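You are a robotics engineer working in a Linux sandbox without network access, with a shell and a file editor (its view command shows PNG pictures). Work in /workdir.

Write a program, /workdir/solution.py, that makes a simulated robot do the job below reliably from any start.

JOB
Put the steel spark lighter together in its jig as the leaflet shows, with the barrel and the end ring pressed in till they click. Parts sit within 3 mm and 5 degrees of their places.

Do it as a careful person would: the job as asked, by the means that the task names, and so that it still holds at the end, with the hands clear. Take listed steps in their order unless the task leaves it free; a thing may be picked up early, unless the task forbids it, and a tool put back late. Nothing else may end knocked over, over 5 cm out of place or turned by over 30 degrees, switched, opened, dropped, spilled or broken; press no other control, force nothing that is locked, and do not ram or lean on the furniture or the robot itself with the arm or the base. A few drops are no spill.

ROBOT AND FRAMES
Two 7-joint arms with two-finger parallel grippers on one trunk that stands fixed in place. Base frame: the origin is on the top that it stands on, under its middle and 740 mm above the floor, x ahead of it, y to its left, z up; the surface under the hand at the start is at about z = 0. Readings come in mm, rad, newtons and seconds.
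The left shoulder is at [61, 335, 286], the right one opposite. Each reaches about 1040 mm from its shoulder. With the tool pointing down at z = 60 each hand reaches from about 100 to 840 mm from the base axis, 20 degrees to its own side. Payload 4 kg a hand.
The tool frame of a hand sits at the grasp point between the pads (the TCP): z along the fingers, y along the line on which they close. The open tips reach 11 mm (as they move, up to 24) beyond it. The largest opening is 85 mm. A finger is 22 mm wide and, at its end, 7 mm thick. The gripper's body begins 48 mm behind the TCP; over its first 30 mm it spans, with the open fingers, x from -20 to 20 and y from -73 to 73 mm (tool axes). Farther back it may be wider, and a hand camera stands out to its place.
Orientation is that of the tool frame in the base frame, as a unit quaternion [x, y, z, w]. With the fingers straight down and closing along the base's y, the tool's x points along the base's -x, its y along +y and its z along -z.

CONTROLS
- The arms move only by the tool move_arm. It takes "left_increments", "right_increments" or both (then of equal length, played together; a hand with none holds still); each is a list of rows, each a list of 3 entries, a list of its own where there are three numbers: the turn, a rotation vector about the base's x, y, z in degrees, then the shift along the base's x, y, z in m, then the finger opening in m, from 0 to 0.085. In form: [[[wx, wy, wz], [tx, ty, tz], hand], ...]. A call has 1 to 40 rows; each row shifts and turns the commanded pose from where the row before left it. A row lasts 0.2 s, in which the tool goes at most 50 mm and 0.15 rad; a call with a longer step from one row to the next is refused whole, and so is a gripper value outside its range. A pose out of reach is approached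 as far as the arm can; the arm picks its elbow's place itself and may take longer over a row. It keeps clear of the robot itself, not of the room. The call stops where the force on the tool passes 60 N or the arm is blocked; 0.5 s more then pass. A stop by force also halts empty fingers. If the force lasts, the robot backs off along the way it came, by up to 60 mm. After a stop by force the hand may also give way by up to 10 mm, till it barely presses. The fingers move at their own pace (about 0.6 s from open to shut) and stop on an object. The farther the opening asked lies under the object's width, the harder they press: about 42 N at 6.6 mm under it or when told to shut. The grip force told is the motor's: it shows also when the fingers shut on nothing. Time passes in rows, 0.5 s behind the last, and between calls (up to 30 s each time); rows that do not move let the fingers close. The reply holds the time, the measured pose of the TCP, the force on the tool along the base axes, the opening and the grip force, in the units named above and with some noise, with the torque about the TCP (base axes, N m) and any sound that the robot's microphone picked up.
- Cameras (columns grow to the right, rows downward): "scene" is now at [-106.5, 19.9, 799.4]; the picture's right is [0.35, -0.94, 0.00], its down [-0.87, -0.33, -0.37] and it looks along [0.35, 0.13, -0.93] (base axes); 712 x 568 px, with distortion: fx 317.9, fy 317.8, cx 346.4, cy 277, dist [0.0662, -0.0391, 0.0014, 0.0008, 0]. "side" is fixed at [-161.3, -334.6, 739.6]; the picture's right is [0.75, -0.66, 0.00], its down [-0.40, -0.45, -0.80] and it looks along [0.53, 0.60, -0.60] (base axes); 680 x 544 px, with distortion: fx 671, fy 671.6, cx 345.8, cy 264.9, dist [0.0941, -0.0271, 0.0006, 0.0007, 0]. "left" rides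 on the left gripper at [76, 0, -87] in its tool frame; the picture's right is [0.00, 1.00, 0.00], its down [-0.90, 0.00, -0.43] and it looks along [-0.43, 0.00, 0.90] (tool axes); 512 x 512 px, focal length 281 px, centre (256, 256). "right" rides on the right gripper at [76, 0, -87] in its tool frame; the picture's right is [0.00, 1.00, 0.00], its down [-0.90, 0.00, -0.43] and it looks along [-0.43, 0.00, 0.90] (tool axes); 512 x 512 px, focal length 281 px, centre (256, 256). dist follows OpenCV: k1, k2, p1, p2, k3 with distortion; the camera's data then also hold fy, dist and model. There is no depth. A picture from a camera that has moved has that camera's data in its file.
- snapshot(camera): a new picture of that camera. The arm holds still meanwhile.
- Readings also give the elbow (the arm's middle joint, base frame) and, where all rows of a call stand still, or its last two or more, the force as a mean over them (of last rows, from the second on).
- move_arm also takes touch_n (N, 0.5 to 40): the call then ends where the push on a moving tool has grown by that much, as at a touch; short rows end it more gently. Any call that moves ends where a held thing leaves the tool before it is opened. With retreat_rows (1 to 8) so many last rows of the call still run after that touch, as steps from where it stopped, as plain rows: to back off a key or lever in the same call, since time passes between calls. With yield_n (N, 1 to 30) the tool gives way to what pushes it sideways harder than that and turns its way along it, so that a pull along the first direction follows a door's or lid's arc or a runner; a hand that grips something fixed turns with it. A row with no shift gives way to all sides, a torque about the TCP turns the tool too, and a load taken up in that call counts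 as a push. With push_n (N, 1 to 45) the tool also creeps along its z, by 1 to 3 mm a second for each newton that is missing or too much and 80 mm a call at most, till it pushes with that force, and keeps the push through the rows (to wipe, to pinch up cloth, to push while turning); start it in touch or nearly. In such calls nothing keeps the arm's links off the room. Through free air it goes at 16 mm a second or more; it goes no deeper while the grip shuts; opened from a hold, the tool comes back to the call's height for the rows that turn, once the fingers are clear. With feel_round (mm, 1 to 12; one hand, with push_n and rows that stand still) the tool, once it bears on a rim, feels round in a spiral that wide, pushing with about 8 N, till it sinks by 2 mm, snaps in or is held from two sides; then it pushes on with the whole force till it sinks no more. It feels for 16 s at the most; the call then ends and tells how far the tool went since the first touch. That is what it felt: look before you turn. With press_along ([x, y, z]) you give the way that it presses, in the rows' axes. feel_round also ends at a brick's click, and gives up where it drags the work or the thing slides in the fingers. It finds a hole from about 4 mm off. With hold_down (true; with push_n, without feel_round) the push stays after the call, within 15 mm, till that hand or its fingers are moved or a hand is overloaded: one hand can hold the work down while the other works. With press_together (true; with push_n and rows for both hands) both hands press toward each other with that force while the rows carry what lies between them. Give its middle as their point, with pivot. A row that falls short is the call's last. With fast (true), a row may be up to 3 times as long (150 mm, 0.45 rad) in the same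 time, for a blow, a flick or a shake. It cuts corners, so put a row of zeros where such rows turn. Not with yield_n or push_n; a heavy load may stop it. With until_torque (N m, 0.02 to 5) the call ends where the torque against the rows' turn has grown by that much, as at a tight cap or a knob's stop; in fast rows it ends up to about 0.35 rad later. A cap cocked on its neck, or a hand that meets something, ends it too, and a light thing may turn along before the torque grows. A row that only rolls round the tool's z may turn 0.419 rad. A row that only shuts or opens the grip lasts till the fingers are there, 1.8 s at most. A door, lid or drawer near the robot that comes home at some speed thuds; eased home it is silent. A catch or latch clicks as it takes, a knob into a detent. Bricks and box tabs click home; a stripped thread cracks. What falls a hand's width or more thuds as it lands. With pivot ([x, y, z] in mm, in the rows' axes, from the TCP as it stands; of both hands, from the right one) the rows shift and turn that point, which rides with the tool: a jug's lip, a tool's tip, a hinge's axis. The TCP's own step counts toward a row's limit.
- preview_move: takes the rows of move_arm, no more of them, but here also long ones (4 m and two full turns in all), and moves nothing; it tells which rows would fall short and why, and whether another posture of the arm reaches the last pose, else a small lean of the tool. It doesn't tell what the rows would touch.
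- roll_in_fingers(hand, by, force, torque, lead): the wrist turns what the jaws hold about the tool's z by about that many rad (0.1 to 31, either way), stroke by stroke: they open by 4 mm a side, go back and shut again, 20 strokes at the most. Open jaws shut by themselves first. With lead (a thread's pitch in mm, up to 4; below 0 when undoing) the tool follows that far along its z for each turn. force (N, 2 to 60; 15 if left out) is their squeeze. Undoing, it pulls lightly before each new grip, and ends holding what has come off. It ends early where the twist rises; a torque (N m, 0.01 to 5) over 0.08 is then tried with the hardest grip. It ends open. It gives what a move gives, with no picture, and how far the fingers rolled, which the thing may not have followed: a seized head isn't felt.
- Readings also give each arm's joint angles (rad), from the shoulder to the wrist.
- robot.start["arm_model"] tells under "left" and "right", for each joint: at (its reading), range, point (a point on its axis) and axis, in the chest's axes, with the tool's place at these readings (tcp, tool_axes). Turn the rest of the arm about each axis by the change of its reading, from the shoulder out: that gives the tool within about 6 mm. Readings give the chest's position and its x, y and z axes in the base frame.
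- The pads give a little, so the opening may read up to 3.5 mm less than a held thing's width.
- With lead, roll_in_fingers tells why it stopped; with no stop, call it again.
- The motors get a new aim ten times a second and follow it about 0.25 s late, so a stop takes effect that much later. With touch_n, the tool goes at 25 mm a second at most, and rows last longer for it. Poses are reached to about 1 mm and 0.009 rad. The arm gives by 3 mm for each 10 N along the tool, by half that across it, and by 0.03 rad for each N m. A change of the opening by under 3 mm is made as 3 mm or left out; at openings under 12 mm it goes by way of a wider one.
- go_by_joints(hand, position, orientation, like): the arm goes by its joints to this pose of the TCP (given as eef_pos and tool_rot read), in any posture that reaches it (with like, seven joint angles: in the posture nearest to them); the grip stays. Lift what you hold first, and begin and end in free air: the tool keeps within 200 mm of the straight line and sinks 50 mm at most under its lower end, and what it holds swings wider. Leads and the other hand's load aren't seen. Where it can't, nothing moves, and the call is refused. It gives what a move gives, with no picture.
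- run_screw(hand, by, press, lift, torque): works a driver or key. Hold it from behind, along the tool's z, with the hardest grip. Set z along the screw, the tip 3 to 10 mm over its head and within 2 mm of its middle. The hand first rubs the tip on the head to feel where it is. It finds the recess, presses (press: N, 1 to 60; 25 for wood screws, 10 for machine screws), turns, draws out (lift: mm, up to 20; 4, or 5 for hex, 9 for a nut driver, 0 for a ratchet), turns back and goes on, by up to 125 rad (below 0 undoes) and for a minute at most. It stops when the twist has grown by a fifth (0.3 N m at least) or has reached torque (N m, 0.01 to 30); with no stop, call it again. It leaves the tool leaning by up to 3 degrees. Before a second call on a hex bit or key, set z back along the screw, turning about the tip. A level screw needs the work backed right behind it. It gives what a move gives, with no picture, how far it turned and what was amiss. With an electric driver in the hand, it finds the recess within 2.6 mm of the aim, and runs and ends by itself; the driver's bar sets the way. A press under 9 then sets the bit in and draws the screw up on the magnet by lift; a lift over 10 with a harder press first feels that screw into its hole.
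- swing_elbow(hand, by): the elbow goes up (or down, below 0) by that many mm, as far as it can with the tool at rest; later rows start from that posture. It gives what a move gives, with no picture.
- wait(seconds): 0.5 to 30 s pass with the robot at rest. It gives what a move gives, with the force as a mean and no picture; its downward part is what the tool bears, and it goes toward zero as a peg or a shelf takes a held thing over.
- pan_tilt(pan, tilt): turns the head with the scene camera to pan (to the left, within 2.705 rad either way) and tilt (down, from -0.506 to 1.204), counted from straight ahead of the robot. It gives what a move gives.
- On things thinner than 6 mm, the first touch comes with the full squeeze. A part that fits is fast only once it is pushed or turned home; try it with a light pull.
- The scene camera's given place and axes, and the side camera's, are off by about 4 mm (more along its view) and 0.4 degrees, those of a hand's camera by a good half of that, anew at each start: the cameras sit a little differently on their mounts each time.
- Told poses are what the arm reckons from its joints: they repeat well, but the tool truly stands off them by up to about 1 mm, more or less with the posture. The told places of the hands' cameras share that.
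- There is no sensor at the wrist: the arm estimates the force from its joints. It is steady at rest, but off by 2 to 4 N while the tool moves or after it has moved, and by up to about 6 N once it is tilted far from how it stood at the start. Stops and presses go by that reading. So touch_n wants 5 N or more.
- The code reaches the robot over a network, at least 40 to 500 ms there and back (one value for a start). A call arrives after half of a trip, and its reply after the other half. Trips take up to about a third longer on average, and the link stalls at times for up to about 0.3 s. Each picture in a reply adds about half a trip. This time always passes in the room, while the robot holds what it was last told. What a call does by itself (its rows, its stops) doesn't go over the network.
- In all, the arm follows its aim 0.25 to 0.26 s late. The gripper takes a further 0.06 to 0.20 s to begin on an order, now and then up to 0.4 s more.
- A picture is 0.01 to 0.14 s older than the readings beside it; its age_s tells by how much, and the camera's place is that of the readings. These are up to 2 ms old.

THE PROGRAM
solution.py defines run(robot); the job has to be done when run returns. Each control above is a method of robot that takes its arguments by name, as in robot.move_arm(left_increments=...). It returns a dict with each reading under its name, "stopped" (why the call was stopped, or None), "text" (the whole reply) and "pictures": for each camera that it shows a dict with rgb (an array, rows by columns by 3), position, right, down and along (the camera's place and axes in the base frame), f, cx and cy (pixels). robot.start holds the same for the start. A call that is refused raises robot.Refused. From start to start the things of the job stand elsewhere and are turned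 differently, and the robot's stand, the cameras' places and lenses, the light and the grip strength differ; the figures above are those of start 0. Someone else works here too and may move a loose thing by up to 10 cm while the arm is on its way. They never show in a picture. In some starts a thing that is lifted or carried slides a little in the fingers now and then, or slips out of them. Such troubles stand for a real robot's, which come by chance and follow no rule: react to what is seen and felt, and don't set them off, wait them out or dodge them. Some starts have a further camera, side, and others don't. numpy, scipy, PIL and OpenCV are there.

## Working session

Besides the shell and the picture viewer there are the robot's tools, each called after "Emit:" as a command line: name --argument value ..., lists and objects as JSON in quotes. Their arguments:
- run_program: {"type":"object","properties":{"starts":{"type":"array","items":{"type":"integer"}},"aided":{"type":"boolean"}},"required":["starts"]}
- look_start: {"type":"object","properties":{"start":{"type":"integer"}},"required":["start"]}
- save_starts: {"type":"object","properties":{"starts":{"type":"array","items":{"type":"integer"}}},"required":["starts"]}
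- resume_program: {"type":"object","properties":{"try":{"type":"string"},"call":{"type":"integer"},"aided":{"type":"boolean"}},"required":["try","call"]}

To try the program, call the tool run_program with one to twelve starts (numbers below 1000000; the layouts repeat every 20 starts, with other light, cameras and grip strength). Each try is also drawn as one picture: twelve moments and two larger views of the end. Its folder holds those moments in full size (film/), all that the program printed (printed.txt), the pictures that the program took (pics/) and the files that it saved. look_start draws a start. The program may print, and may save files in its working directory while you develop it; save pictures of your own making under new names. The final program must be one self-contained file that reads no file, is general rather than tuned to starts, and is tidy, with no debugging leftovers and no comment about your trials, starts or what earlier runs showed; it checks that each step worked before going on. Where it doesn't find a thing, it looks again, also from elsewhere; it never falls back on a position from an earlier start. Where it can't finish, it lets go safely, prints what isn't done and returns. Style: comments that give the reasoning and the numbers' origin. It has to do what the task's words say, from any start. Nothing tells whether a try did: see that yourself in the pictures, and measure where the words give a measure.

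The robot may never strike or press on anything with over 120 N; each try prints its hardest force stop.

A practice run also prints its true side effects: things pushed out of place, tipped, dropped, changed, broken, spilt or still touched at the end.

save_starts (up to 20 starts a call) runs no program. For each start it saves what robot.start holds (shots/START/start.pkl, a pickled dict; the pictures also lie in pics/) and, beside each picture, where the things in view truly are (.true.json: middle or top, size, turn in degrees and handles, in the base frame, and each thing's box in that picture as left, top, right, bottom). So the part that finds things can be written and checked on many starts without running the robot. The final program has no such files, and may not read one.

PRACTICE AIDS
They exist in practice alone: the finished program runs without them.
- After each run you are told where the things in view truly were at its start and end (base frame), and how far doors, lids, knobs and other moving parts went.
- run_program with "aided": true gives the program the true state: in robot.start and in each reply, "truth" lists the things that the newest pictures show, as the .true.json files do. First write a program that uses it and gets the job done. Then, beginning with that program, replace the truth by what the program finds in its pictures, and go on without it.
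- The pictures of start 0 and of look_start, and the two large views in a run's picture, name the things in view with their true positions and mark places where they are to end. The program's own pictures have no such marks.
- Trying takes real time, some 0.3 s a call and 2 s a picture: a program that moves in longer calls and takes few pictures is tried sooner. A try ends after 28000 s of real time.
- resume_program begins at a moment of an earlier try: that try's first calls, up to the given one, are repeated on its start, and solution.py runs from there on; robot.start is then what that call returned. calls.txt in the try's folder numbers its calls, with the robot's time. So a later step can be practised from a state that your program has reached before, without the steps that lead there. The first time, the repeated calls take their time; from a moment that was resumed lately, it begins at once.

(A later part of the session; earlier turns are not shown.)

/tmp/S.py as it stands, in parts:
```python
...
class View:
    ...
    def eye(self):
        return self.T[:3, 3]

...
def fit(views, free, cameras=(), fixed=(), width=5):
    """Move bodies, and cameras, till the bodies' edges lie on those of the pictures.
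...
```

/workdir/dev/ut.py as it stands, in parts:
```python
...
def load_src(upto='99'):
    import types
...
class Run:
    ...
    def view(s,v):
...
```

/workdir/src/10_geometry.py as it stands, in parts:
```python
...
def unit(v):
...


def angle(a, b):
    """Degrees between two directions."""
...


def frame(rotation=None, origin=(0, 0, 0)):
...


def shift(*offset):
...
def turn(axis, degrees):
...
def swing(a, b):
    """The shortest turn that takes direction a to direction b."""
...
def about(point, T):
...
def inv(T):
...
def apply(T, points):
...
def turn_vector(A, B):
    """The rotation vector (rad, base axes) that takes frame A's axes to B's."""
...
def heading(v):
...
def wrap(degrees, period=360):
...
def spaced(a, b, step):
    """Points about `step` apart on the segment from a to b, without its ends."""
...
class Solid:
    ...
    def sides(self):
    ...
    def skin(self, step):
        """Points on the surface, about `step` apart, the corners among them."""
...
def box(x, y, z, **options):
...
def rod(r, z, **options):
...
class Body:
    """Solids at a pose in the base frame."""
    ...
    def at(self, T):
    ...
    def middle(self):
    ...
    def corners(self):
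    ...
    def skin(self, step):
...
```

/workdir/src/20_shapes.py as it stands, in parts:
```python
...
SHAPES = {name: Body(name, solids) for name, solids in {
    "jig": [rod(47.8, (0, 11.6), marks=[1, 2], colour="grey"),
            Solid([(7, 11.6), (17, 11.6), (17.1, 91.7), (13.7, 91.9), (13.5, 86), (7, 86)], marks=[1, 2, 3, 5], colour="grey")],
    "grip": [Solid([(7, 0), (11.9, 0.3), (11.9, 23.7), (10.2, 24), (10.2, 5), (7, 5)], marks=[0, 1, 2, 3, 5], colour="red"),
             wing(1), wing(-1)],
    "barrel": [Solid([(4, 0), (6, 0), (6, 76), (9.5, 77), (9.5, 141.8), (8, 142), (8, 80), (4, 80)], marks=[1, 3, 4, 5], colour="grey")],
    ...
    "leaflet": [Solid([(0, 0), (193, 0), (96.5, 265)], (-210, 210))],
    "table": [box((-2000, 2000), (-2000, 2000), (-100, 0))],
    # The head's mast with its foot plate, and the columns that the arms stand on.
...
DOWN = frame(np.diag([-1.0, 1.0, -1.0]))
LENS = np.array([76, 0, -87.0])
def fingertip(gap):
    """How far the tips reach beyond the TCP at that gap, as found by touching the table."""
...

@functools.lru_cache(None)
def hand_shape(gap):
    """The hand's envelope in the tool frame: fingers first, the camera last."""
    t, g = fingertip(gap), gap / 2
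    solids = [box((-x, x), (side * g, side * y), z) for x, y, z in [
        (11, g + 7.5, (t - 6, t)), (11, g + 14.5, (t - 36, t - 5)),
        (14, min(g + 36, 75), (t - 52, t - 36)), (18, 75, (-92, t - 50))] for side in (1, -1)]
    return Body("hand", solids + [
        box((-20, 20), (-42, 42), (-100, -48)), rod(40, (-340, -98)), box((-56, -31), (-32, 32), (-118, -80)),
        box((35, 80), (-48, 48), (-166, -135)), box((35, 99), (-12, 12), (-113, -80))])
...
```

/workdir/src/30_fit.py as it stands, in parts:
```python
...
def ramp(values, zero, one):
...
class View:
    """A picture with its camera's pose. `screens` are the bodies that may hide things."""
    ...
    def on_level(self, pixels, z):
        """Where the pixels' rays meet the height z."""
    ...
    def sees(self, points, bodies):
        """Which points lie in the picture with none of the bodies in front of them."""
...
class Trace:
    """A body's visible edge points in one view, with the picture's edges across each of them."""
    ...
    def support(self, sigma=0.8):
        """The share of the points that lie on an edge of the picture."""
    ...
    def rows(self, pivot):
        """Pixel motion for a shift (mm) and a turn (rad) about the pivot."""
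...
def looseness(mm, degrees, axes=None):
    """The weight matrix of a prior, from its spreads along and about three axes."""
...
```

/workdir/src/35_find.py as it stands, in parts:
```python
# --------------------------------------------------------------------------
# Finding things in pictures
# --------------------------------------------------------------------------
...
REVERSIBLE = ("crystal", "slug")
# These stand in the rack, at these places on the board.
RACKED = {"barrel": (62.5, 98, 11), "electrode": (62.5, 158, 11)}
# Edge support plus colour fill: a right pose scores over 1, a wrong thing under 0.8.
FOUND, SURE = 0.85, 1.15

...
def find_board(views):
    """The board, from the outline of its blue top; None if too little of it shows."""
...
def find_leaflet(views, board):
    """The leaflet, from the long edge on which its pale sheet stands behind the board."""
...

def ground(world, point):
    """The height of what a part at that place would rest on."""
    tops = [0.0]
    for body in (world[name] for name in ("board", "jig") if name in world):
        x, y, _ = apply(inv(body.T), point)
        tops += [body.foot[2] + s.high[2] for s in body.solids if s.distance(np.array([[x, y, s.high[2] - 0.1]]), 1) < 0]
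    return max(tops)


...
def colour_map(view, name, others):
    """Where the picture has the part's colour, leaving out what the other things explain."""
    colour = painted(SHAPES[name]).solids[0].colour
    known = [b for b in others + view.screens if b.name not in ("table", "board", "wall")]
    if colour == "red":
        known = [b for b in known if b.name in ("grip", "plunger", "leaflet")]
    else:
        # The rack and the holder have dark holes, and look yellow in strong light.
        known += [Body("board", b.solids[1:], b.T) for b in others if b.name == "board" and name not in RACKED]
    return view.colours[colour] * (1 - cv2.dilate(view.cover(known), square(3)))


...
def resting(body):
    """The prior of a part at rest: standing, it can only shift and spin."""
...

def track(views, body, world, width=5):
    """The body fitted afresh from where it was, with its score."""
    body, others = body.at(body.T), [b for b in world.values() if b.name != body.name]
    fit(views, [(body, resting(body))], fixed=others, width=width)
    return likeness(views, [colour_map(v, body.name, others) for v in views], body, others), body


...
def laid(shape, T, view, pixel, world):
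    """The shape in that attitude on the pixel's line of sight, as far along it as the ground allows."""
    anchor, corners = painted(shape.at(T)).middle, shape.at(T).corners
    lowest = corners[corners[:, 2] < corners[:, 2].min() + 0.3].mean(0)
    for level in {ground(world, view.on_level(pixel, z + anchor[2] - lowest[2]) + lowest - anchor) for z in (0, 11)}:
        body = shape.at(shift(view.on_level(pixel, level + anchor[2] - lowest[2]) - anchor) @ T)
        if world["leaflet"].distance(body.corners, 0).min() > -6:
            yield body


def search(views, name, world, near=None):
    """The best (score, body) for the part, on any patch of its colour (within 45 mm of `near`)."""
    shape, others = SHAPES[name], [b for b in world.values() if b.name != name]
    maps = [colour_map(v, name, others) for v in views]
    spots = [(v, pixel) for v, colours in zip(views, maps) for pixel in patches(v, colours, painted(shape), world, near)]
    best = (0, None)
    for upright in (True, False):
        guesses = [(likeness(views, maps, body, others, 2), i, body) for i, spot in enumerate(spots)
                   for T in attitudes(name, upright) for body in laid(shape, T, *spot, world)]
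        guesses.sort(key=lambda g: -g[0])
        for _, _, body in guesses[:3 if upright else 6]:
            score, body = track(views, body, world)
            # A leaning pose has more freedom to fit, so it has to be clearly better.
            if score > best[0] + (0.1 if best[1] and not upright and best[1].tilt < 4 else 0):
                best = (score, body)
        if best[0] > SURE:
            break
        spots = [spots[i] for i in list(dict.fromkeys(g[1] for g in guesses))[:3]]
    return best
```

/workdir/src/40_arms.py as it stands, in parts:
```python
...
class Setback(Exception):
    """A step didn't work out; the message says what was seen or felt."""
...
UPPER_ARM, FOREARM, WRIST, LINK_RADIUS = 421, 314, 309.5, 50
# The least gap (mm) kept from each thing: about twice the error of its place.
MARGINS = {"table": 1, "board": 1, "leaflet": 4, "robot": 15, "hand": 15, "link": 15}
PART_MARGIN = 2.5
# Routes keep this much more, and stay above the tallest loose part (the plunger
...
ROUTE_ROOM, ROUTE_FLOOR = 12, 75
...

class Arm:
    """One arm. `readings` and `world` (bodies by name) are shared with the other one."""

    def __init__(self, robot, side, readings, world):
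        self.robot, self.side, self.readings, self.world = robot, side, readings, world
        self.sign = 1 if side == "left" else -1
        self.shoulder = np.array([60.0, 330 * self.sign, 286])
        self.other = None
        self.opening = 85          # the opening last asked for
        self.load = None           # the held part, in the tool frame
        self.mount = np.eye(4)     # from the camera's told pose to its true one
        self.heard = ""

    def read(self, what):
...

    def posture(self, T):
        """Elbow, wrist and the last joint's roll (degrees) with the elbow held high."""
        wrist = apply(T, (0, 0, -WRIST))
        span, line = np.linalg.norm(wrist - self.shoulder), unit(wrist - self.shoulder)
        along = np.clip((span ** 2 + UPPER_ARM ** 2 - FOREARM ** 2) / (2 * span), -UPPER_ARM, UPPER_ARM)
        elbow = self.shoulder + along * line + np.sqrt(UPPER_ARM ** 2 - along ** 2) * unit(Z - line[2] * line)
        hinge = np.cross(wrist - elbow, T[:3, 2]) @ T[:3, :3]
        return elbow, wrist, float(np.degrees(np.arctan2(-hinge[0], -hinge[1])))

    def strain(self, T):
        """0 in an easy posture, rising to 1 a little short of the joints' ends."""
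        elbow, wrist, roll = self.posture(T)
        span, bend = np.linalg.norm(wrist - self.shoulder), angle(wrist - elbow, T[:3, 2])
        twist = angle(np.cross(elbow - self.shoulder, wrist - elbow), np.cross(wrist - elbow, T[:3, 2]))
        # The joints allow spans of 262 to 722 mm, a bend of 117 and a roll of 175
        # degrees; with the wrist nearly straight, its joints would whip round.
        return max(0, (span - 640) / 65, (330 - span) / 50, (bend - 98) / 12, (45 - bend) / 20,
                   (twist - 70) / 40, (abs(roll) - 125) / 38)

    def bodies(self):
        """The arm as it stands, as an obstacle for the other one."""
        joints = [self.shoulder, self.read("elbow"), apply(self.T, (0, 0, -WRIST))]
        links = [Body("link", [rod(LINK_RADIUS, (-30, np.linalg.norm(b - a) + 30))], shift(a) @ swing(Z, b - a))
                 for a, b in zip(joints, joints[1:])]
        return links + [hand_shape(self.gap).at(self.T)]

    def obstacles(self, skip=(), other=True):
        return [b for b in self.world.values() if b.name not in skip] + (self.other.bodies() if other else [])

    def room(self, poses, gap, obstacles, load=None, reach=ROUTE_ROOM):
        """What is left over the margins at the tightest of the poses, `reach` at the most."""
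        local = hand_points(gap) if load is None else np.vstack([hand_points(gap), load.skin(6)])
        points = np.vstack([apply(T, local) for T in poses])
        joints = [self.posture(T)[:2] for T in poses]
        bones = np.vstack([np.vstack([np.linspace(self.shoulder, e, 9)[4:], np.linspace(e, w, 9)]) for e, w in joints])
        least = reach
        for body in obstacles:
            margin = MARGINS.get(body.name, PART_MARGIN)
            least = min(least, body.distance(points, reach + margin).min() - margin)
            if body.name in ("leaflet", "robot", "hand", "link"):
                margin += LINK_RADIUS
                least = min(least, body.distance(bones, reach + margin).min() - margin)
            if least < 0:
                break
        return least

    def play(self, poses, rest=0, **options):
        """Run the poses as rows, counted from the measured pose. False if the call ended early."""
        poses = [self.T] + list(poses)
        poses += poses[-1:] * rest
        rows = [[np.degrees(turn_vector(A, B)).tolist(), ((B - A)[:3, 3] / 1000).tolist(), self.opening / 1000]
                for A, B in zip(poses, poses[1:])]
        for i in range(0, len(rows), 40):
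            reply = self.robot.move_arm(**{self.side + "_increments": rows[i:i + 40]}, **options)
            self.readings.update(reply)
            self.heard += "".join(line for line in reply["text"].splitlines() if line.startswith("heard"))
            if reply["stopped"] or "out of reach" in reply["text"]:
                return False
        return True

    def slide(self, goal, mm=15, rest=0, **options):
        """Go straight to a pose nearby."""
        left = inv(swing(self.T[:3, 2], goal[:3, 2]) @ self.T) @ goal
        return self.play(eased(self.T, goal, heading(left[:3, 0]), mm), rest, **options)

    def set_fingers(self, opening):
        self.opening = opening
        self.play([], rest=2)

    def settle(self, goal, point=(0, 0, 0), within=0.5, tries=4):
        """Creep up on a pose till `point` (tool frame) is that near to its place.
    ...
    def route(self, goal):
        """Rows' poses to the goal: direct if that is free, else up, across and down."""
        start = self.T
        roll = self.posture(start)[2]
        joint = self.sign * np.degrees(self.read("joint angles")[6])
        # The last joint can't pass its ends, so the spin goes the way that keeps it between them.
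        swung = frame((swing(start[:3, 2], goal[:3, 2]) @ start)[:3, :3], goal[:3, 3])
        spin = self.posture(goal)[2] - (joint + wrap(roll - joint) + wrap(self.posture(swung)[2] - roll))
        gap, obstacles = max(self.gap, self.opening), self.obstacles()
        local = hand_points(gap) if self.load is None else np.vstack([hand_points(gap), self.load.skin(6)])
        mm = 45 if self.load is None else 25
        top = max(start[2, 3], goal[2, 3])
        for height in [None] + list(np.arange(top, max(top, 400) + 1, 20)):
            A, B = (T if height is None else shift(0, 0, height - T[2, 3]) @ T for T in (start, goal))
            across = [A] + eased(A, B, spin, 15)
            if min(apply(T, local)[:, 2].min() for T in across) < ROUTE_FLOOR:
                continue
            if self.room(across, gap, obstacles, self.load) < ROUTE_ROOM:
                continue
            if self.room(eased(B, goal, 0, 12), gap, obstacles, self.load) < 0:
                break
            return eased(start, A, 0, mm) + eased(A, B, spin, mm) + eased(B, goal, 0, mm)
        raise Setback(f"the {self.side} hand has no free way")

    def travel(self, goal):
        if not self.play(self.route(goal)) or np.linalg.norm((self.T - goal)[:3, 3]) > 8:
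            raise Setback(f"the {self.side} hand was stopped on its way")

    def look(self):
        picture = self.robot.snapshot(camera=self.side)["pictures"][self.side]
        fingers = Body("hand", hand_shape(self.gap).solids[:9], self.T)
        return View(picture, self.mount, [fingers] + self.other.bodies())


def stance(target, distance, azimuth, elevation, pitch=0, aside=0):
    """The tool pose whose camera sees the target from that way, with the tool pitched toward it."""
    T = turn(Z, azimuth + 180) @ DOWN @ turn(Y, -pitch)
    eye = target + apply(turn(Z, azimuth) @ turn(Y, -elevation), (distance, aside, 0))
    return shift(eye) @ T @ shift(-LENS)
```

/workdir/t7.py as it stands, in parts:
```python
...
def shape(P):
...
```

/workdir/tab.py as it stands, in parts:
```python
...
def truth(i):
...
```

```bash
cd /workdir && python - <<'E'
p='src/35_find.py'; s=open(p).read()
s=s.replace('''known = [b for b in known if b.name in ("grip", "plunger", "leaflet")]''','''known = [b for b in known if b.name in ("grip", "plunger")]''')
s=s.replace('''        if best[0] > SURE:
            break''','''        if best[0] > (FOUND + SURE) / 2 if near is None else best[0] > SURE:
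            break''')
s=s.replace('''# Edge support plus colour fill: a right pose scores over 1, a wrong thing under 0.8.
FOUND, SURE = 0.85, 1.15''','''# Edge support plus colour fill: the right thing scores from 0.75 (in glare) to 1.7,
# but up to 1.35 even in a wrong attitude.
FOUND, SURE = 0.7, 1.4''')
s=s.replace("if best[0] > (FOUND + SURE) / 2 if near is None else best[0] > SURE:","if best[0] > (SURE if near is not None else 1.1):")
open(p,'w').write(s)

p='src/20_shapes.py'; s=open(p).read()
s=s.replace('''    "table": [box(''','''    # Nothing is known of the room behind the leaflet, so the arms keep out of it.
    "wall": [box((193, 600), (-2000, 2000), (0, 2000))],
    "table": [box(''')
a=s.index('@functools.lru_cache(None)\ndef hand_points')
s=s[:a]+'''@functools.lru_cache(None)
def hand_points(gap, steps=(1.8, 1.8, 5, 5) + (12,) * 9):
    """Points on the hand: close together on the fingertips, which go among the small parts."""
    return np.vstack([s.skin(step) for s, step in zip(hand_shape(gap).solids, steps)])


def finger_points(gap):
    return hand_points(gap, (2.5, 2.5, 8, 8))
'''
open(p,'w').write(s)

p='src/40_arms.py'; s=open(p).read()
s=s.replace('''MARGINS = {"table": 1, "board": 1, "leaflet": 4, "robot": 15, "hand": 15, "link": 15}
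PART_MARGIN = 2.5''','''MARGINS = {"table": 1, "board": 1, "leaflet": 4, "wall": 5, "robot": 15, "hand": 15, "link": 15}
PART_MARGIN = 1.2''')
s=s.replace('''class Arm:
''','''def clearances(poses, points, obstacles, reach):
    """For each pose, what the points have left over the obstacles' margins, `reach` at the most."""
    points = np.vstack([apply(T, points) for T in poses])
    least = np.full(len(points), float(reach))
    for body in obstacles:
        margin = MARGINS.get(body.name, PART_MARGIN)
        least = np.minimum(least, body.distance(points, reach + margin) - margin)
    return least.reshape(len(poses), -1).min(1)


class Arm:
''')
s=s.replace('''        self.other = None
''','''        # Out to the side, where the hand is clear of the board and of the other arm's work.
        self.home = shift(340, 530 * self.sign, 335) @ turn(Z, 180) @ DOWN
        self.other = None
''')
a=s.index('    def strain(self'); b=s.index('    def play(self')
s=s[:a]+'''    def strain(self, T):
        """0 in an easy posture, rising to 1 a little short of the joints' ends."""
        elbow, wrist, roll = self.posture(T)
        span, bend = np.linalg.norm(wrist - self.shoulder), angle(wrist - elbow, T[:3, 2])
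        twist = angle(np.cross(elbow - self.shoulder, wrist - elbow), np.cross(wrist - elbow, T[:3, 2]))
        # The joints allow spans of 262 to 722 mm, a bend of 117 and a roll of 175
        # degrees; with the wrist nearly straight, its joints would whip round.
        return max(0, (span - 640) / 65, (330 - span) / 50, (bend - 98) / 12, (45 - bend) / 20,
                   (twist - 70) / 40, (abs(roll) - 125) / 38)

    def effort(self, *poses):
        """The cost of working at these poses; infinite if one of them is out of reach."""
        strain = max(self.strain(T) for T in poses)
        return np.inf if strain > 1 else 2 * strain ** 2 + abs(self.posture(poses[0])[2]) / 300

    def bodies(self, T=None):
        """The arm as an obstacle for the other one: as it stands, or at the pose T."""
        elbow, T, gap = (self.read("elbow"), self.T, self.gap) if T is None else (self.posture(T)[0], T, 85)
        joints = [self.shoulder, elbow, apply(T, (0, 0, -WRIST))]
        links = [Body("link", [rod(LINK_RADIUS, (-30, np.linalg.norm(b - a) + 30))], shift(a) @ swing(Z, b - a))
                 for a, b in zip(joints, joints[1:])]
        return links + [hand_shape(gap).at(T)]

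    def obstacles(self, without=None, other_at=None):
        return [b for b in self.world.values() if b.name != without] + self.other.bodies(other_at)

    def points(self, gap, load=None):
        return hand_points(gap) if load is None else np.vstack([hand_points(gap), load.skin(6)])

    def room(self, poses, gap, obstacles, load=None):
        """What the arm has left over the margins at the tightest of the poses."""
        joints = [self.posture(T)[:2] for T in poses]
        bones = np.vstack([np.vstack([np.linspace(self.shoulder, e, 9)[4:], np.linspace(e, w, 9)]) for e, w in joints])
        tall = [b for b in obstacles if b.name in MARGINS]
        least = clearances([np.eye(4)], bones, tall, LINK_RADIUS + ROUTE_ROOM)[0] - LINK_RADIUS
        return least if least < 0 else min(least, clearances(poses, self.points(gap, load), obstacles, ROUTE_ROOM).min())

    def note(self, reply):
        """Take in a reply. False if its call ended early."""
        self.readings.update(reply)
        self.heard += "".join(line for line in reply["text"].splitlines() if line.startswith("heard"))
        return not reply["stopped"] and "out of reach" not in reply["text"]

'''+s[b:]
a=s.index('        for i in range(0, len(rows), 40):'); b=s.index('    def slide(self')
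s=s[:a]+'''        return all(self.note(self.robot.move_arm(**{self.side + "_increments": rows[i:i + 40]}, **options))
                   for i in range(0, len(rows), 40))

'''+s[b:]
s=s.replace('''        local = hand_points(gap) if self.load is None else np.vstack([hand_points(gap), self.load.skin(6)])
        mm = 45''','''        local = self.points(gap, self.load)
        mm = 45''')
s=s.replace('''            if self.room(across, gap, obstacles, self.load) < ROUTE_ROOM:
                continue''','''            if max(map(self.strain, across)) > 1.3 or self.room(across, gap, obstacles, self.load) < ROUTE_ROOM - 1:
                continue''')
a=s.index('    def travel(self'); b=s.index('    def look(self')
s=s[:a]+'''    def travel(self, goal):
        """Go to a pose by a free route, and raise the elbow again, which sags outward in spins."""
        for _ in range(2):
            if np.abs(self.T - goal)[:3, :3].max() < 0.03 and np.linalg.norm((self.T - goal)[:3, 3]) < 3:
                return
            arrived = self.play(self.route(goal))
            if self.readings["stopped"]:
                break
            sag = self.posture(self.T)[0][2] - self.read("elbow")[2]
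            if sag > 25:
                self.note(self.robot.swing_elbow(hand=self.side, by=float(sag)))
            if arrived and np.linalg.norm((self.T - goal)[:3, 3]) < 8:
                return
        raise Setback(f"the {self.side} hand was stopped on its way")

    def rise(self, mm, **options):
        return self.slide(shift(0, 0, mm) @ self.T, **options)

    def park(self):
        self.travel(self.home)

'''+s[b:]
s=s.replace("return self.slide(shift(0, 0, mm) @ self.T, **options)","return self.slide(shift(0, 0, height) @ self.T, mm, **options)").replace("def rise(self, mm, **options)","def rise(self, height, mm=15, **options)")
open(p,'w').write(s)
E
cat > src/50_grasp.py <<'E'


# --------------------------------------------------------------------------
# Choosing viewpoints, grasps and places to put a part
# --------------------------------------------------------------------------

# Where the pads may bear: the stretch of the part's axis, the width there, how
# much of the stretch they should cover, and the ways in which they may close.
Handle = collections.namedtuple("Handle", "low high width cover spins")
ROUND = range(0, 360, 15)
HANDLES = {
    "grip": [Handle(0, 23.7, 24, 13, (0, 180, 15, 195, -15, 165)), Handle(10, 20, 64, 10, (90, 270))],
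    "barrel": [Handle(80, 142, 19, 18, ROUND)],
    "electrode": [Handle(76, 86, 14, 7, ROUND)],
    "crystal": [Handle(0, 18, 14, 10, ROUND)],
    "slug": [Handle(0, 14, 14, 8, ROUND)],
    "plunger": [Handle(15, 50, 11, 14, ROUND)],
    "ring": [Handle(0, 12, 25, 10, ROUND)],
}
# The tool's angles to the part's axis that are tried.
PITCHES = [sign * p for p in (10, 20, 35, 50, 65, 80, 90, 110, 135) for sign in (1, -1)] + [0]
# The fingers come down this much wider than the part; the narrower way is for tight spots.
SLACKS = (16, 9)
# A part waits this far above its hole, or the fingertips above a part, while pictures are taken.
HOVER = 20

Grasp = collections.namedtuple("Grasp", "cost arm T load width opening")


def cheapest(options):
    """The options whose first entry, their cost, is finite, in order."""
    return sorted((o for o in options if o[0] < np.inf), key=lambda o: o[0])


def in_sight(eye, point, bodies, spare):
    """Whether the line of sight passes all the bodies with that much to spare."""
    line = spaced(point + unit(eye - point) * 2 * spare, eye, 3)
    return all(b.distance(line, spare).min() >= spare for b in bodies)


def close_views(arms, body):
    """An arm and two poses, 90 mm apart for depth, from which it sees the part from near by."""
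    aim = body.middle if body.tilt > 10 else body.top - min(20, body.high[2] / 2) * Z
    options = []
    for arm, azimuth, distance, pitch in itertools.product(arms, range(0, 360, 20), (190, 240, 300), (0, 20, -20)):
        poses = [stance(aim, distance, azimuth, 62 - pitch / 2, pitch, aside) for aside in (-45, 45)]
        options.append((arm.effort(*poses) + distance / 80 + abs(pitch) / 40, arm, poses))
    for _, arm, poses in cheapest(options):
        screens = [b for b in arm.world.values() if b.name not in (body.name, "table", "board")]
        if (all(in_sight(apply(T, LENS), aim, screens, 6) for T in poses)
                and arm.room(poses, 85, arm.obstacles(other_at=arm.other.home)) >= ROUTE_ROOM - 1):
            return arm, poses
    raise Setback(f"no hand can get a close look at the {body.name}")


def side_views(watcher, aim, worker_poses):
    """Poses, the best first, from which the idle hand sees the other one's work from the side."""
    worker = watcher.other
    hands = [hand_shape(worker.gap).at(T) for T in worker_poses]
    obstacles = watcher.obstacles() + hands
    screens = hands + [b for b in watcher.world.values() if np.linalg.norm((b.middle - aim)[:2]) > 15]
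    options = []
    for azimuth, distance, (elevation, pitch) in itertools.product(
            range(0, 360, 15), (210, 250, 290), ((15, 45), (20, 35), (25, 25), (35, 15))):
        T = stance(aim, distance, azimuth, elevation, pitch)
        # Along the line on which the pads close, a finger would hide the part.
        hidden = abs(unit(apply(T, LENS) - aim) @ worker_poses[0][:3, 1])
        options.append((watcher.effort(T) + distance / 80 + elevation / 30 + hidden ** 2, T))
    for _, T in cheapest(options):
        if in_sight(apply(T, LENS), aim, screens, 2) and watcher.room([T], 85, obstacles) >= ROUTE_ROOM - 1:
            yield T


@functools.lru_cache(None)
def placements(handle, pitch):
    """(cost, part's pose in the tool frame) for the ways to lay the handle between the pads."""
    attitude = inv(DOWN @ turn(Y, pitch))
    along = np.arange(0.25, handle.high - handle.low, 0.5)
    tip, result = fingertip(handle.width), []
    for x, depth in itertools.product(np.arange(-15, 16, 2.5), np.arange(-8, 21, 1.0)):
        top = np.array([x, 0, tip - depth])
        line = top - along[:, None] * attitude[:3, 2]
        # The last 2.5 mm of a pad, at its end or its sides, hold less and less.
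        hold = ramp(tip - line[:, 2], 0, 2.5) * ramp(np.abs(line[:, 0]), 11, 8.5)
        contact = hold.sum() / 2
        if contact > 3.5:
            cost = (max(0, 1 - contact / (handle.cover - 1.25)) * 3 + abs(hold @ line[:, 0] / hold.sum()) / 10
                    + depth / 100)
            result.append((cost, shift(top) @ attitude @ shift(0, 0, -handle.high)))
    return cheapest(result)[:70]


def free_spots(world, name):
    """The five places on the board with the most room for the part, the near ones counting more."""
    board, size = world["board"], np.linalg.norm(SHAPES[name].high - SHAPES[name].low) / 2
    spots = apply(board.T, list(itertools.product((-70, -35, 0, 35), range(-200, 201, 50), [11])))
    things = [b for b in world.values() if b.name not in (name, "table", "board")] + [Body("board", board.solids[1:], board.T)]
    room = np.min([b.distance(spots + 5 * Z, size + 45) for b in things], 0)
    return [spots[i] for i in np.argsort(np.linalg.norm(spots - board.foot, axis=1) / 20 - room)[:5] if room[i] > size + 5]


def rests(load, spots, tilts):
    """Poses of the held part on those spots, tipped by those angles about the pads' line."""
    for spot, tilt, spin in itertools.product(spots, tilts, range(0, 360, 30)):
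        body = load.at(turn(Z, spin) @ turn(load.T[1, :3] * (1, 1, 0), tilt))
        yield shift(spot - (*body.middle[:2], body.corners[:, 2].min())) @ body.T


def put_poses(arm, load, seats, lift):
    """(cost, tool pose) for the seats that the arm reaches, also from `lift` mm above, the best first."""
    poses = [seat @ inv(load.T) for seat in seats]
    return cheapest((arm.effort(T, shift(0, 0, lift) @ T) + angle(T[:3, 2], -Z) / 45, T)
                    for T in poses if T[2, 2] < 0.1)


def put_pose(arm, load, width, seats, lift):
    """The best of those at which the arm, with the fingers shut and open, is clear of all else."""
    obstacles = arm.obstacles(load.name, arm.other.home)
    for cost, T in put_poses(arm, load, seats, lift):
        if (arm.room([T], width, obstacles) >= 0 and arm.room([T], width + SLACKS[1], obstacles) >= 0
                and arm.room([shift(0, 0, lift) @ T], width + SLACKS[1], obstacles) >= 0):
            return cost, T
    return np.inf, None


def hover_height(body, T, opening):
    """How far above T the fingertips are well over the part."""
    return HOVER + max(0, body.corners[:, 2].max() - apply(T, finger_points(opening))[:, 2].min())


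def choose_grasp(arms, body, seats, lift, handles):
    """The cheapest grasp with which an arm can both take the part and put it on one of `seats(load)`.

    The first of the arms is preferred. None if there is no such grasp.
    """
    poses = [body.T]
    if body.name in REVERSIBLE:
        poses.append(body.T @ about((0, 0, body.high[2] / 2), turn(X, 180)))
    options = []
    for P, handle, pitch in itertools.product(poses, handles, PITCHES):
        # A round part's x is counted from its steepest way up, so that the pads can close level.
        zero = heading(P[2, :3]) if handle.spins is ROUND and body.tilt > 4 else 0
        for spin in handle.spins:
            T = P @ turn(Z, zero + spin) @ inv(placements(handle, pitch)[0][1])
            lean, skew = angle(T[:3, 2], -Z), abs(angle(T[:3, 1], Z) - 90)
            if lean < 56 and skew < 22:
                cost = (lean + abs(pitch) + 2 * skew) / 30 + handles.index(handle) + abs(np.sin(np.radians(2 * spin))) * (
                    handle.spins is not ROUND)
                options += [(cost + arm.effort(T, shift(0, 0, 40) @ T) + 0.3 * i, arm, P @ turn(Z, zero + spin), handle, pitch)
                            for i, arm in enumerate(arms)]
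    best, puts = Grasp(np.inf, *[None] * 5), {}
    for cost, arm, P, handle, pitch in cheapest(options):
        if cost >= best.cost:
            break
        obstacles = arm.obstacles(body.name, arm.other.home)
        spun = inv(P) @ body.T if handle.spins is not ROUND else np.eye(4)
        key = (arm.side, handle, pitch, round(heading(spun[:3, 0])))
        if key not in puts:
            puts[key] = deliverable(arm, body, handle, pitch, spun, seats, lift)
        if not puts[key]:
            continue
        for slack in SLACKS:
            opening = min(handle.width + slack, 85)
            tools = [P @ inv(held) for _, held in puts[key]]
            spare = np.minimum(*(clearances(tools, finger_points(gap), obstacles, 3) for gap in (handle.width, opening)))
            totals = [cost + extra + (3 - s) / 5 + (SLACKS[0] - slack) / 15 if s >= 0 else np.inf
                      for (extra, _), s in zip(puts[key], spare)]
            i = int(np.argmin(totals))
            if totals[i] < best.cost:
                way = [shift(0, 0, z) @ tools[i] for z in np.linspace(0, hover_height(body, tools[i], opening), 5)]
                if arm.room(way, opening, obstacles + [body]) >= 0:
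                    best = Grasp(totals[i], arm, tools[i], body.at(puts[key][i][1] @ spun), handle.width, opening)
    return best if best.arm else None


def deliverable(arm, body, handle, pitch, spun, seats, lift):
    """Those placements, with their cost, that let the arm bring the part to one of the seats."""
    options = placements(handle, pitch)
    load = body.at(options[0][1] @ spun)
    reachable = put_poses(arm, load, seats(load), lift)
    if not reachable:
        return []
    # How near the fingertips come to the seat is the same from all sides.
    seat = reachable[0][1] @ options[0][1]
    near = [b for b in arm.world.values() if b.name in ("table", "board", "jig", *HANDLES) and b.name != body.name
            and (b.name in MARGINS or np.linalg.norm((b.foot - seat[:3, 3])[:2]) < 10)]
    spare = clearances([seat @ inv(held) for _, held in options], finger_points(handle.width), near, 1)
    options = [o for o, s in zip(options, spare) if s >= 0.2]
    if not options:
        return []
    load = body.at(options[0][1] @ spun)
    cost = put_pose(arm, load, handle.width, seats(load), lift)[0]
    return [(extra + cost, held) for extra, held in options if cost < np.inf]
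E
sed -i '1s/^/import collections\n/' src/10_geometry.py
cat > src/60_job.py <<'E'


# --------------------------------------------------------------------------
# The job
# --------------------------------------------------------------------------

# The leaflet's steps in their order. Heights are those of the part's foot over
# the jig's foot, from the parts' lengths:
#   seat    where it ends
#   mouth   where it would first meet what is already in the jig
#   gates   (thing, height) where it enters a close fit
#   let_go  the lowest and the highest at which the fingers open
Step = collections.namedtuple("Step", "seat mouth gates let_go")
STEPS = {
    "grip": Step(86, 92, [("jig", 92)], (86, 88.5)),
    "barrel": Step(14, 110, [("grip", 91)], (14, 21)),
    "electrode": Step(18, 156, [("barrel", 80)], (70, 78.5)),
    "crystal": Step(104, 156, [("barrel", 156)], (145, 152)),
    "slug": Step(122, 156, [("barrel", 156)], (148, 153)),
    "plunger": Step(136, 156, [("barrel", 156)], (137, 142)),
    "ring": Step(148, 189, [("plunger", 181), ("barrel", 156)], (148, 157.5)),
}
# These vanish in the barrel.
HIDDEN = ("electrode", "crystal", "slug")
# These are pressed home with the fingertips, at this gap: the ring's leaves the plunger free.
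PRESSED = {"barrel": 0, "ring": 14}
# Survey points over the board (x, y to the hand's own side); each new try takes the next.
SURVEYS = [(85, 150), (30, 260), (100, 50)]


class Job:
    def __init__(self, robot):
        self.robot, self.readings = robot, dict(robot.start)
        self.world = {name: SHAPES[name].at(np.eye(4)) for name in ("table", "robot")}
        self.arms = left, right = [Arm(robot, side, self.readings, self.world) for side in ("left", "right")]
        left.other, right.other = right, left
        self.placed = []

    # ---- Looking round

    def prepare(self):
        """Find the board, the leaflet and the jig, and learn how the hand cameras truly sit."""
        for arm in self.arms:
            # At 335 mm the fingers clear the leaflet, the tallest thing on the table.
            arm.rise(max(0, 335 - arm.T[2, 3]), 30)
        for arm in self.arms:
            arm.park()
        self.world["board"] = self.glimpse_board()
        for attempt in range(len(SURVEYS)):
            views = self.overview(attempt)
            if self.find_furniture(views, looseness((2, 2, 3), 0.3)) and all(map(self.calibrate, self.arms, views)):
                return
        raise Setback("the board, the leaflet and the jig weren't all found")

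    def glimpse_board(self):
        board = find_board([View(self.robot.start["pictures"]["scene"])])
        for pan in (0, 0.4, -0.4):
            if board is None:
                self.robot.pan_tilt(pan=pan, tilt=1.15)
                board = find_board([View(self.robot.snapshot(camera="scene")["pictures"]["scene"])])
        if board is None:
            raise Setback("the board wasn't found")
        return board

    def overview(self, attempt):
        """One picture from each hand, 430 mm up, which together show the board and all round it."""
        x, y = SURVEYS[attempt % len(SURVEYS)]
        views = []
        for arm in self.arms:
            if abs(arm.other.T[1, 3] - self.world["board"].foot[1] - y * arm.sign) < 250:
                arm.other.park()
            if arm.load is None:
                arm.opening = 85
            arm.travel(stance(self.world["board"].foot + (x, y * arm.sign, 0), 430, 0, 90))
            views.append(arm.look())
        return views

    def find_furniture(self, views, camera_prior):
        world = self.world
        board = find_board(views) or world["board"]
        leaflet = find_leaflet(views, board)
        if leaflet is None:
            return False
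        flat = looseness((5, 5, 0.1), (0.01, 0.01, 1))
        fit(views, [(board, flat), (leaflet, flat)], [([v], camera_prior) for v in views], width=8)
        world.update(board=board, leaflet=leaflet, wall=SHAPES["wall"].at(leaflet.T))
        for name, place in RACKED.items():
            world.setdefault(name, SHAPES[name].at(board.T @ shift(place)))
        return self.find(views, "jig")

    def calibrate(self, arm, overview):
        """Fit the camera's mount to pictures of the jig from three sides, where its errors show differently."""
        arm.other.park()
        jig, views = self.world["jig"], [overview]
        overview.T = overview.told @ arm.mount
        for side in (-1, 0, 1):
            arm.travel(stance(jig.foot + 50 * Z, 250, heading(jig.foot - arm.shoulder) + 110 * side, 68, aside=33 * side))
            views.append(arm.look())
        jig = jig.at(shift(*jig.foot[:2], ground(self.world, jig.foot * (1, 1, 0), without="jig")))
        fit(views, [(jig, looseness((5, 5, 0.1), 0.05))], [(views, looseness((2, 2, 3), 0.3))], width=8)
        if min(Trace(view, jig, [], 2).support() for view in views) < 0.4:
            return False
        arm.mount, self.world["jig"] = inv(overview.told) @ overview.T, jig
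        return True

    def loose(self):
        held = [arm.load.name for arm in self.arms if arm.load]
        return [name for name in STEPS if name not in self.placed + held]

    def find(self, views, name):
        """Bring the thing up to date: where it was, else anywhere. It is forgotten if it isn't seen."""
        old = self.world.pop(name, None)
        score, body = track(views, old, self.world) if old else (0, None)
        if score < (FOUND if name in RACKED else 1.1):
            score, body = max((score, body), search(views, name, self.world), key=lambda found: found[0])
        if score > FOUND:
            self.world[name] = body
        return score > FOUND

    def survey(self, needed=()):
        """Find the jig and the loose parts; look from elsewhere while any of the needed ones is missing."""
        names = ["jig"] + sorted(self.loose(), key=lambda name: -np.ptp(SHAPES[name].corners, axis=0).max())
        jig = self.world["jig"]
        for attempt in range(len(SURVEYS)):
            views = self.overview(attempt)
            names = [name for name in names if not self.find(views, name)]
            if not set(names) & {"jig", *needed}:
                break
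        self.world.setdefault("jig", jig)
        for name in set(self.placed) & set(self.world):
            self.world[name].T = shift(self.world["jig"].foot - jig.foot) @ self.world[name].T

    def inspect(self, name):
        """Measure the part from near by. Returns the arm that looked."""
        for attempt in range(3):
            if name in self.world:
                arm, poses = close_views(self.arms, self.world[name])
                arm.other.park()
                arm.opening, views = 85, []
                for T in poses:
                    arm.travel(T)
                    views.append(arm.look())
                old = self.world[name]
                score, body = (track(views, old, self.world) if name in RACKED
                               else search(views, name, self.world, near=old.middle))
                if score > FOUND:
                    self.world[name] = body
                    if attempt or self.neighbours_stayed(views, body):
                        return arm
            self.survey([name])
        raise Setback(f"the {name} wasn't found")

    def neighbours_stayed(self, views, body):
        """Check the parts that are near enough to have been put in the fingers' way."""
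        for name in set(self.loose()) & set(self.world) - {body.name}:
            old = self.world[name]
            others = [b for b in self.world.values() if b is not old]
            clear = [v for v in views if v.sees(old.corners, others + v.screens).mean() > 0.9]
            if clear and np.linalg.norm((old.middle - body.middle)[:2]) < 170:
                if track(clear, old, self.world)[0] < FOUND - 0.2:
                    return False
        return True

    # ---- Taking a part

    def seat(self, name, height, thing="jig", spin=0):
        """The part's pose on the axis of a thing in the jig, that high over the jig's foot."""
        thing = self.world[thing]
        foot = thing.foot + thing.axis * (self.world["jig"].foot[2] + height - thing.foot[2]) / thing.axis[2]
        return shift(foot) @ turn(Z, heading(self.world["board"].T[:3, 1]) + spin)

    def seats(self, name):
        """The poses at which the part may be let go in the jig; the grip's wings lie along the board."""
        return [self.seat(name, STEPS[name].let_go[1] - 1, spin=spin) for spin in ((0, 180) if name == "grip" else ROUND)]

    def fetch(self, name):
        """Take the part with a grasp that can put it in; where there is none, first set it down better."""
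        step = STEPS[name]
        for _ in range(4):
            arm = self.inspect(name)
            arms, body, handles = [arm, arm.other], self.world[name], HANDLES[name]
            grasp = choose_grasp(arms, body, lambda load: self.seats(name), step.mouth + HOVER - step.let_go[1], handles)
            if grasp:
                self.pick(grasp)
                return grasp.arm
            spots = free_spots(self.world, name)
            for tilts in [(90, -90)] if name in RACKED else [(0,), (90, -90)]:
                grasp = grasp or choose_grasp(arms, body, lambda load: rests(load, spots, tilts), 40, handles[-len(handles) * (tilts == (0,)) or -1:])
                if grasp:
                    self.pick(grasp)
                    self.set_down(grasp.arm, tilts)
                    break
            else:
                break
        raise Setback(f"no grasp reaches the {name}")

    def pick(self, grasp):
        arm, body = grasp.arm, self.world[grasp.load.name]
        arm.other.park()
        arm.opening = grasp.opening
        height = hover_height(body, grasp.T, grasp.opening)
        arm.travel(shift(0, 0, height) @ grasp.T)
        # One more look: the part may have been moved, and this arm has errors of its own.
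        score, seen = track([arm.look()], body, self.world, prior=looseness((2, 2, 0.3), (0.5, 0.5, 3)))
        if score < FOUND - 0.1 or np.linalg.norm(seen.middle - body.middle) > 5:
            raise Setback(f"the {body.name} is no longer where it was")
        goal = shift((seen.middle - body.middle) * (1, 1, 0)) @ grasp.T
        arm.slide(shift(0, 0, height - HOVER + 3) @ goal, 6)
        arm.settle(shift(0, 0, height - HOVER + 3) @ goal, within=0.7, tries=2)
        if not arm.slide(goal, 3, touch_n=7) and arm.T[2, 3] > goal[2, 3] + 2:
            raise Setback(f"the fingers met something above the {body.name}")
        arm.settle(goal, within=0.7, tries=1)
        arm.set_fingers(0)
        arm.load, arm.width = grasp.load.at(shift(((inv(arm.T) @ goal)[:3, 3]) * (1, 0, 1)) @ grasp.load.T), grasp.width
        if not arm.holds():
            arm.load = None
            raise Setback(f"the fingers didn't close on the {body.name}")
        del self.world[body.name]
        # The rack's holes are 45 mm deep.
        arm.rise(60 if body.name in RACKED else 20, 6)
        self.check_hold(arm)

    def check_hold(self, arm):
        if not arm.holds():
            name, arm.load = arm.load.name, None
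            raise Setback(f"the {name} slipped out of the fingers")

    def set_down(self, arm, tilts):
        load = arm.load
        T = put_pose(arm, load, arm.width, rests(load, free_spots(self.world, load.name), tilts), 40)[1]
        if T is None:
            raise Setback(f"there is no place to set the {load.name} down")
        arm.travel(shift(0, 0, 25) @ T)
        self.check_hold(arm)
        arm.slide(shift(0, 0, 12) @ T, 4, touch_n=6)
        arm.slide(shift(0, 0, -1) @ T, 1.5, touch_n=5)
        self.world[load.name] = self.let_go(arm)

    def let_go(self, arm):
        """Open the fingers and lift them off the part, which is returned as it was let go."""
        body, arm.load = arm.load.at(arm.T @ arm.load.T), None
        arm.set_fingers(arm.width + SLACKS[1] + 3)
        arm.rise(hover_height(body, arm.T, arm.opening) + 10, 8)
        return body

    # ---- Putting a part in

    def watch(self, arm, aim, poses):
        """Bring the other hand to where it sees this one's work. False if it can't get there."""
        arm.other.opening = 85
        for T in itertools.islice(side_views(arm.other, aim, poses), 5):
            try:
                arm.other.travel(T)
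                return True
            except Setback:
                if self.readings["stopped"]:
                    raise
        return False

    def sight(self, arm, fresh=None):
        """Fit what is in the jig and in the hand to a picture from each hand. Returns their supports by name.

        A part and its hole show in the same pictures, so the cameras' and the arms'
        errors drop out of the offset between them. `fresh` names a part that may
        not be at its height yet.
        """
        views = [arm.look(), arm.other.look()]
        free = []
        for name in ["jig"] + [name for name in self.placed if name not in HIDDEN]:
            old = self.world[name]
            if name == fresh:
                free.append((old.at(old.T), looseness((2, 2, 3), 3)))
            else:
                tilt = {"jig": 0.1, "grip": 0.3, "barrel": 0.4}.get(name, 1.5)
                free.append((old.at(about(old.middle, swing(old.axis, Z)) @ old.T), looseness((2, 2, 0.2), (tilt, tilt, 3))))
        if arm.load:
            # The pads leave a part free to slide along them and to swing about their line.
            free.append((arm.load.at(arm.T @ arm.load.T), looseness((3, 0.8, 3), (1, 4, 4), arm.T)))
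        names = [body.name for body, _ in free]
        fixed = [b for b in self.world.values() if b.name not in names]
        supports = fit(views, free, [(views[:1], looseness(0.7, 0.15)), (views[1:], looseness(1.5, 0.3))], fixed, width=7)
        for body, _ in free:
            if arm.load and body.name == arm.load.name:
                arm.load = body.at(inv(arm.T) @ body.T)
            else:
                self.world[body.name] = body
        return dict(zip(names, supports))

    def aligned(self, arm, thing, gate, height):
        """The tool pose that holds the part upright at that height, in line with the thing's opening at `gate`."""
        held = arm.load.at(arm.T @ arm.load.T)
        step = STEPS[held.name]
        axis = self.world[thing].axis if held.name in HIDDEN + ("plunger",) else Z
        # The opening lies at the top of the thing, except for the hole in the grip's floor.
        opening = self.seat(held.name, gate if thing == "grip" else min(step.mouth, self.world[thing].top[2] - self.world["jig"].foot[2]), thing)[:3, 3]
        foot = opening + axis * (self.world["jig"].foot[2] + height - opening[2])
        righted = swing(held.axis, axis)
        if held.name == "grip":
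            righted = turn(Z, -self.wing_error(held.at(righted @ held.T))) @ righted
        return shift(foot) @ righted @ shift(-held.foot) @ arm.T

    def wing_error(self, grip):
        return wrap(heading(grip.T[:3, 0]) - heading(self.world["board"].T[:3, 1]), 180)

    def height(self, body):
        return body.foot[2] - self.world["jig"].foot[2]

    def held_height(self, arm):
        return self.height(arm.load.at(arm.T @ arm.load.T))

    def insert(self, arm):
        """Lower the held part into its place, by sight and by touch, and let it go there."""
        name = arm.load.name
        step = STEPS[name]
        lift = step.mouth + HOVER - step.let_go[1]
        T = put_pose(arm, arm.load, arm.width, [shift(0, 0, 4) @ s for s in self.seats(name)], lift)[1]
        if T is None:
            raise Setback(f"the {name} can't be put in as it is held")
        arm.other.park()
        arm.travel(shift(0, 0, lift) @ T)
        self.check_hold(arm)
        self.watch(arm, self.seat(name, step.gates[-1][1] if name == "ring" else step.mouth)[:3, 3], [T, arm.T])
        supports = self.sight(arm)
        if min(supports[name], supports["jig"]) < 0.25:
            raise Setback(f"the {name} or the jig doesn't show where it should")
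        arm.slide(self.aligned(arm, *step.gates[0], step.mouth + HOVER), 6)
        for i, (thing, gate) in enumerate(step.gates):
            last = i == len(step.gates) - 1
            if not any(self.pass_gate(arm, thing, gate, step.let_go[1] if last else gate - 6) for _ in range(4)):
                raise Setback(f"the {name} didn't go in")
        self.sight(arm)
        self.let_go(arm)

    def pass_gate(self, arm, thing, gate, enough):
        """Line the part up just above a close fit and lower it through. False if it stops above `enough`."""
        name = arm.load.name
        step = STEPS[name]
        for _ in range(3):
            arm.slide(self.aligned(arm, thing, gate, gate + 7), 3, touch_n=6)
            self.check_hold(arm)
            self.sight(arm)
            if np.linalg.norm((self.aligned(arm, thing, gate, self.held_height(arm)) - arm.T)[:3, 3]) < 1.5:
                break
        lead = apply(arm.load.T, (0, 0, 76 if name == "electrode" else 0))
        near = self.aligned(arm, thing, gate, gate + 1.5)
        arm.slide(near, 2, touch_n=6)
        arm.settle(near, lead, within=0.3)
        heights = np.arange(enough, step.let_go[0] - 0.1, -0.5) if enough == step.let_go[1] else [enough]
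        poses = [self.aligned(arm, thing, gate, h) for h in heights]
        spare = clearances(poses, hand_points(arm.width), self.world.values(), 1)
        goal = poses[max(0, int(np.argmax(np.r_[spare, -1] < 0)) - 1)]
        through = self.aligned(arm, thing, gate, gate - 4)
        if through[2, 3] > goal[2, 3] + 10:
            if arm.slide(through, 1.2, touch_n=6) and arm.slide(shift(0, 0, 8) @ goal, 3, touch_n=7):
                arm.slide(goal, 1.2, touch_n=7)
        else:
            arm.slide(goal, 1.2, touch_n=6)
        self.check_hold(arm)
        return self.held_height(arm) < enough + 0.7

    def press(self, arm, name):
        """Press the part home with the fingertips, with up to 45 N."""
        gap, body = PRESSED[name], self.world[name]
        top = body.top if name == "barrel" else (body.top + self.world["plunger"].top * (1, 1, 0)) / (2, 2, 1)
        poses = [shift(top + fingertip(gap) * Z) @ turn(Z, spin) @ DOWN for spin in ROUND]
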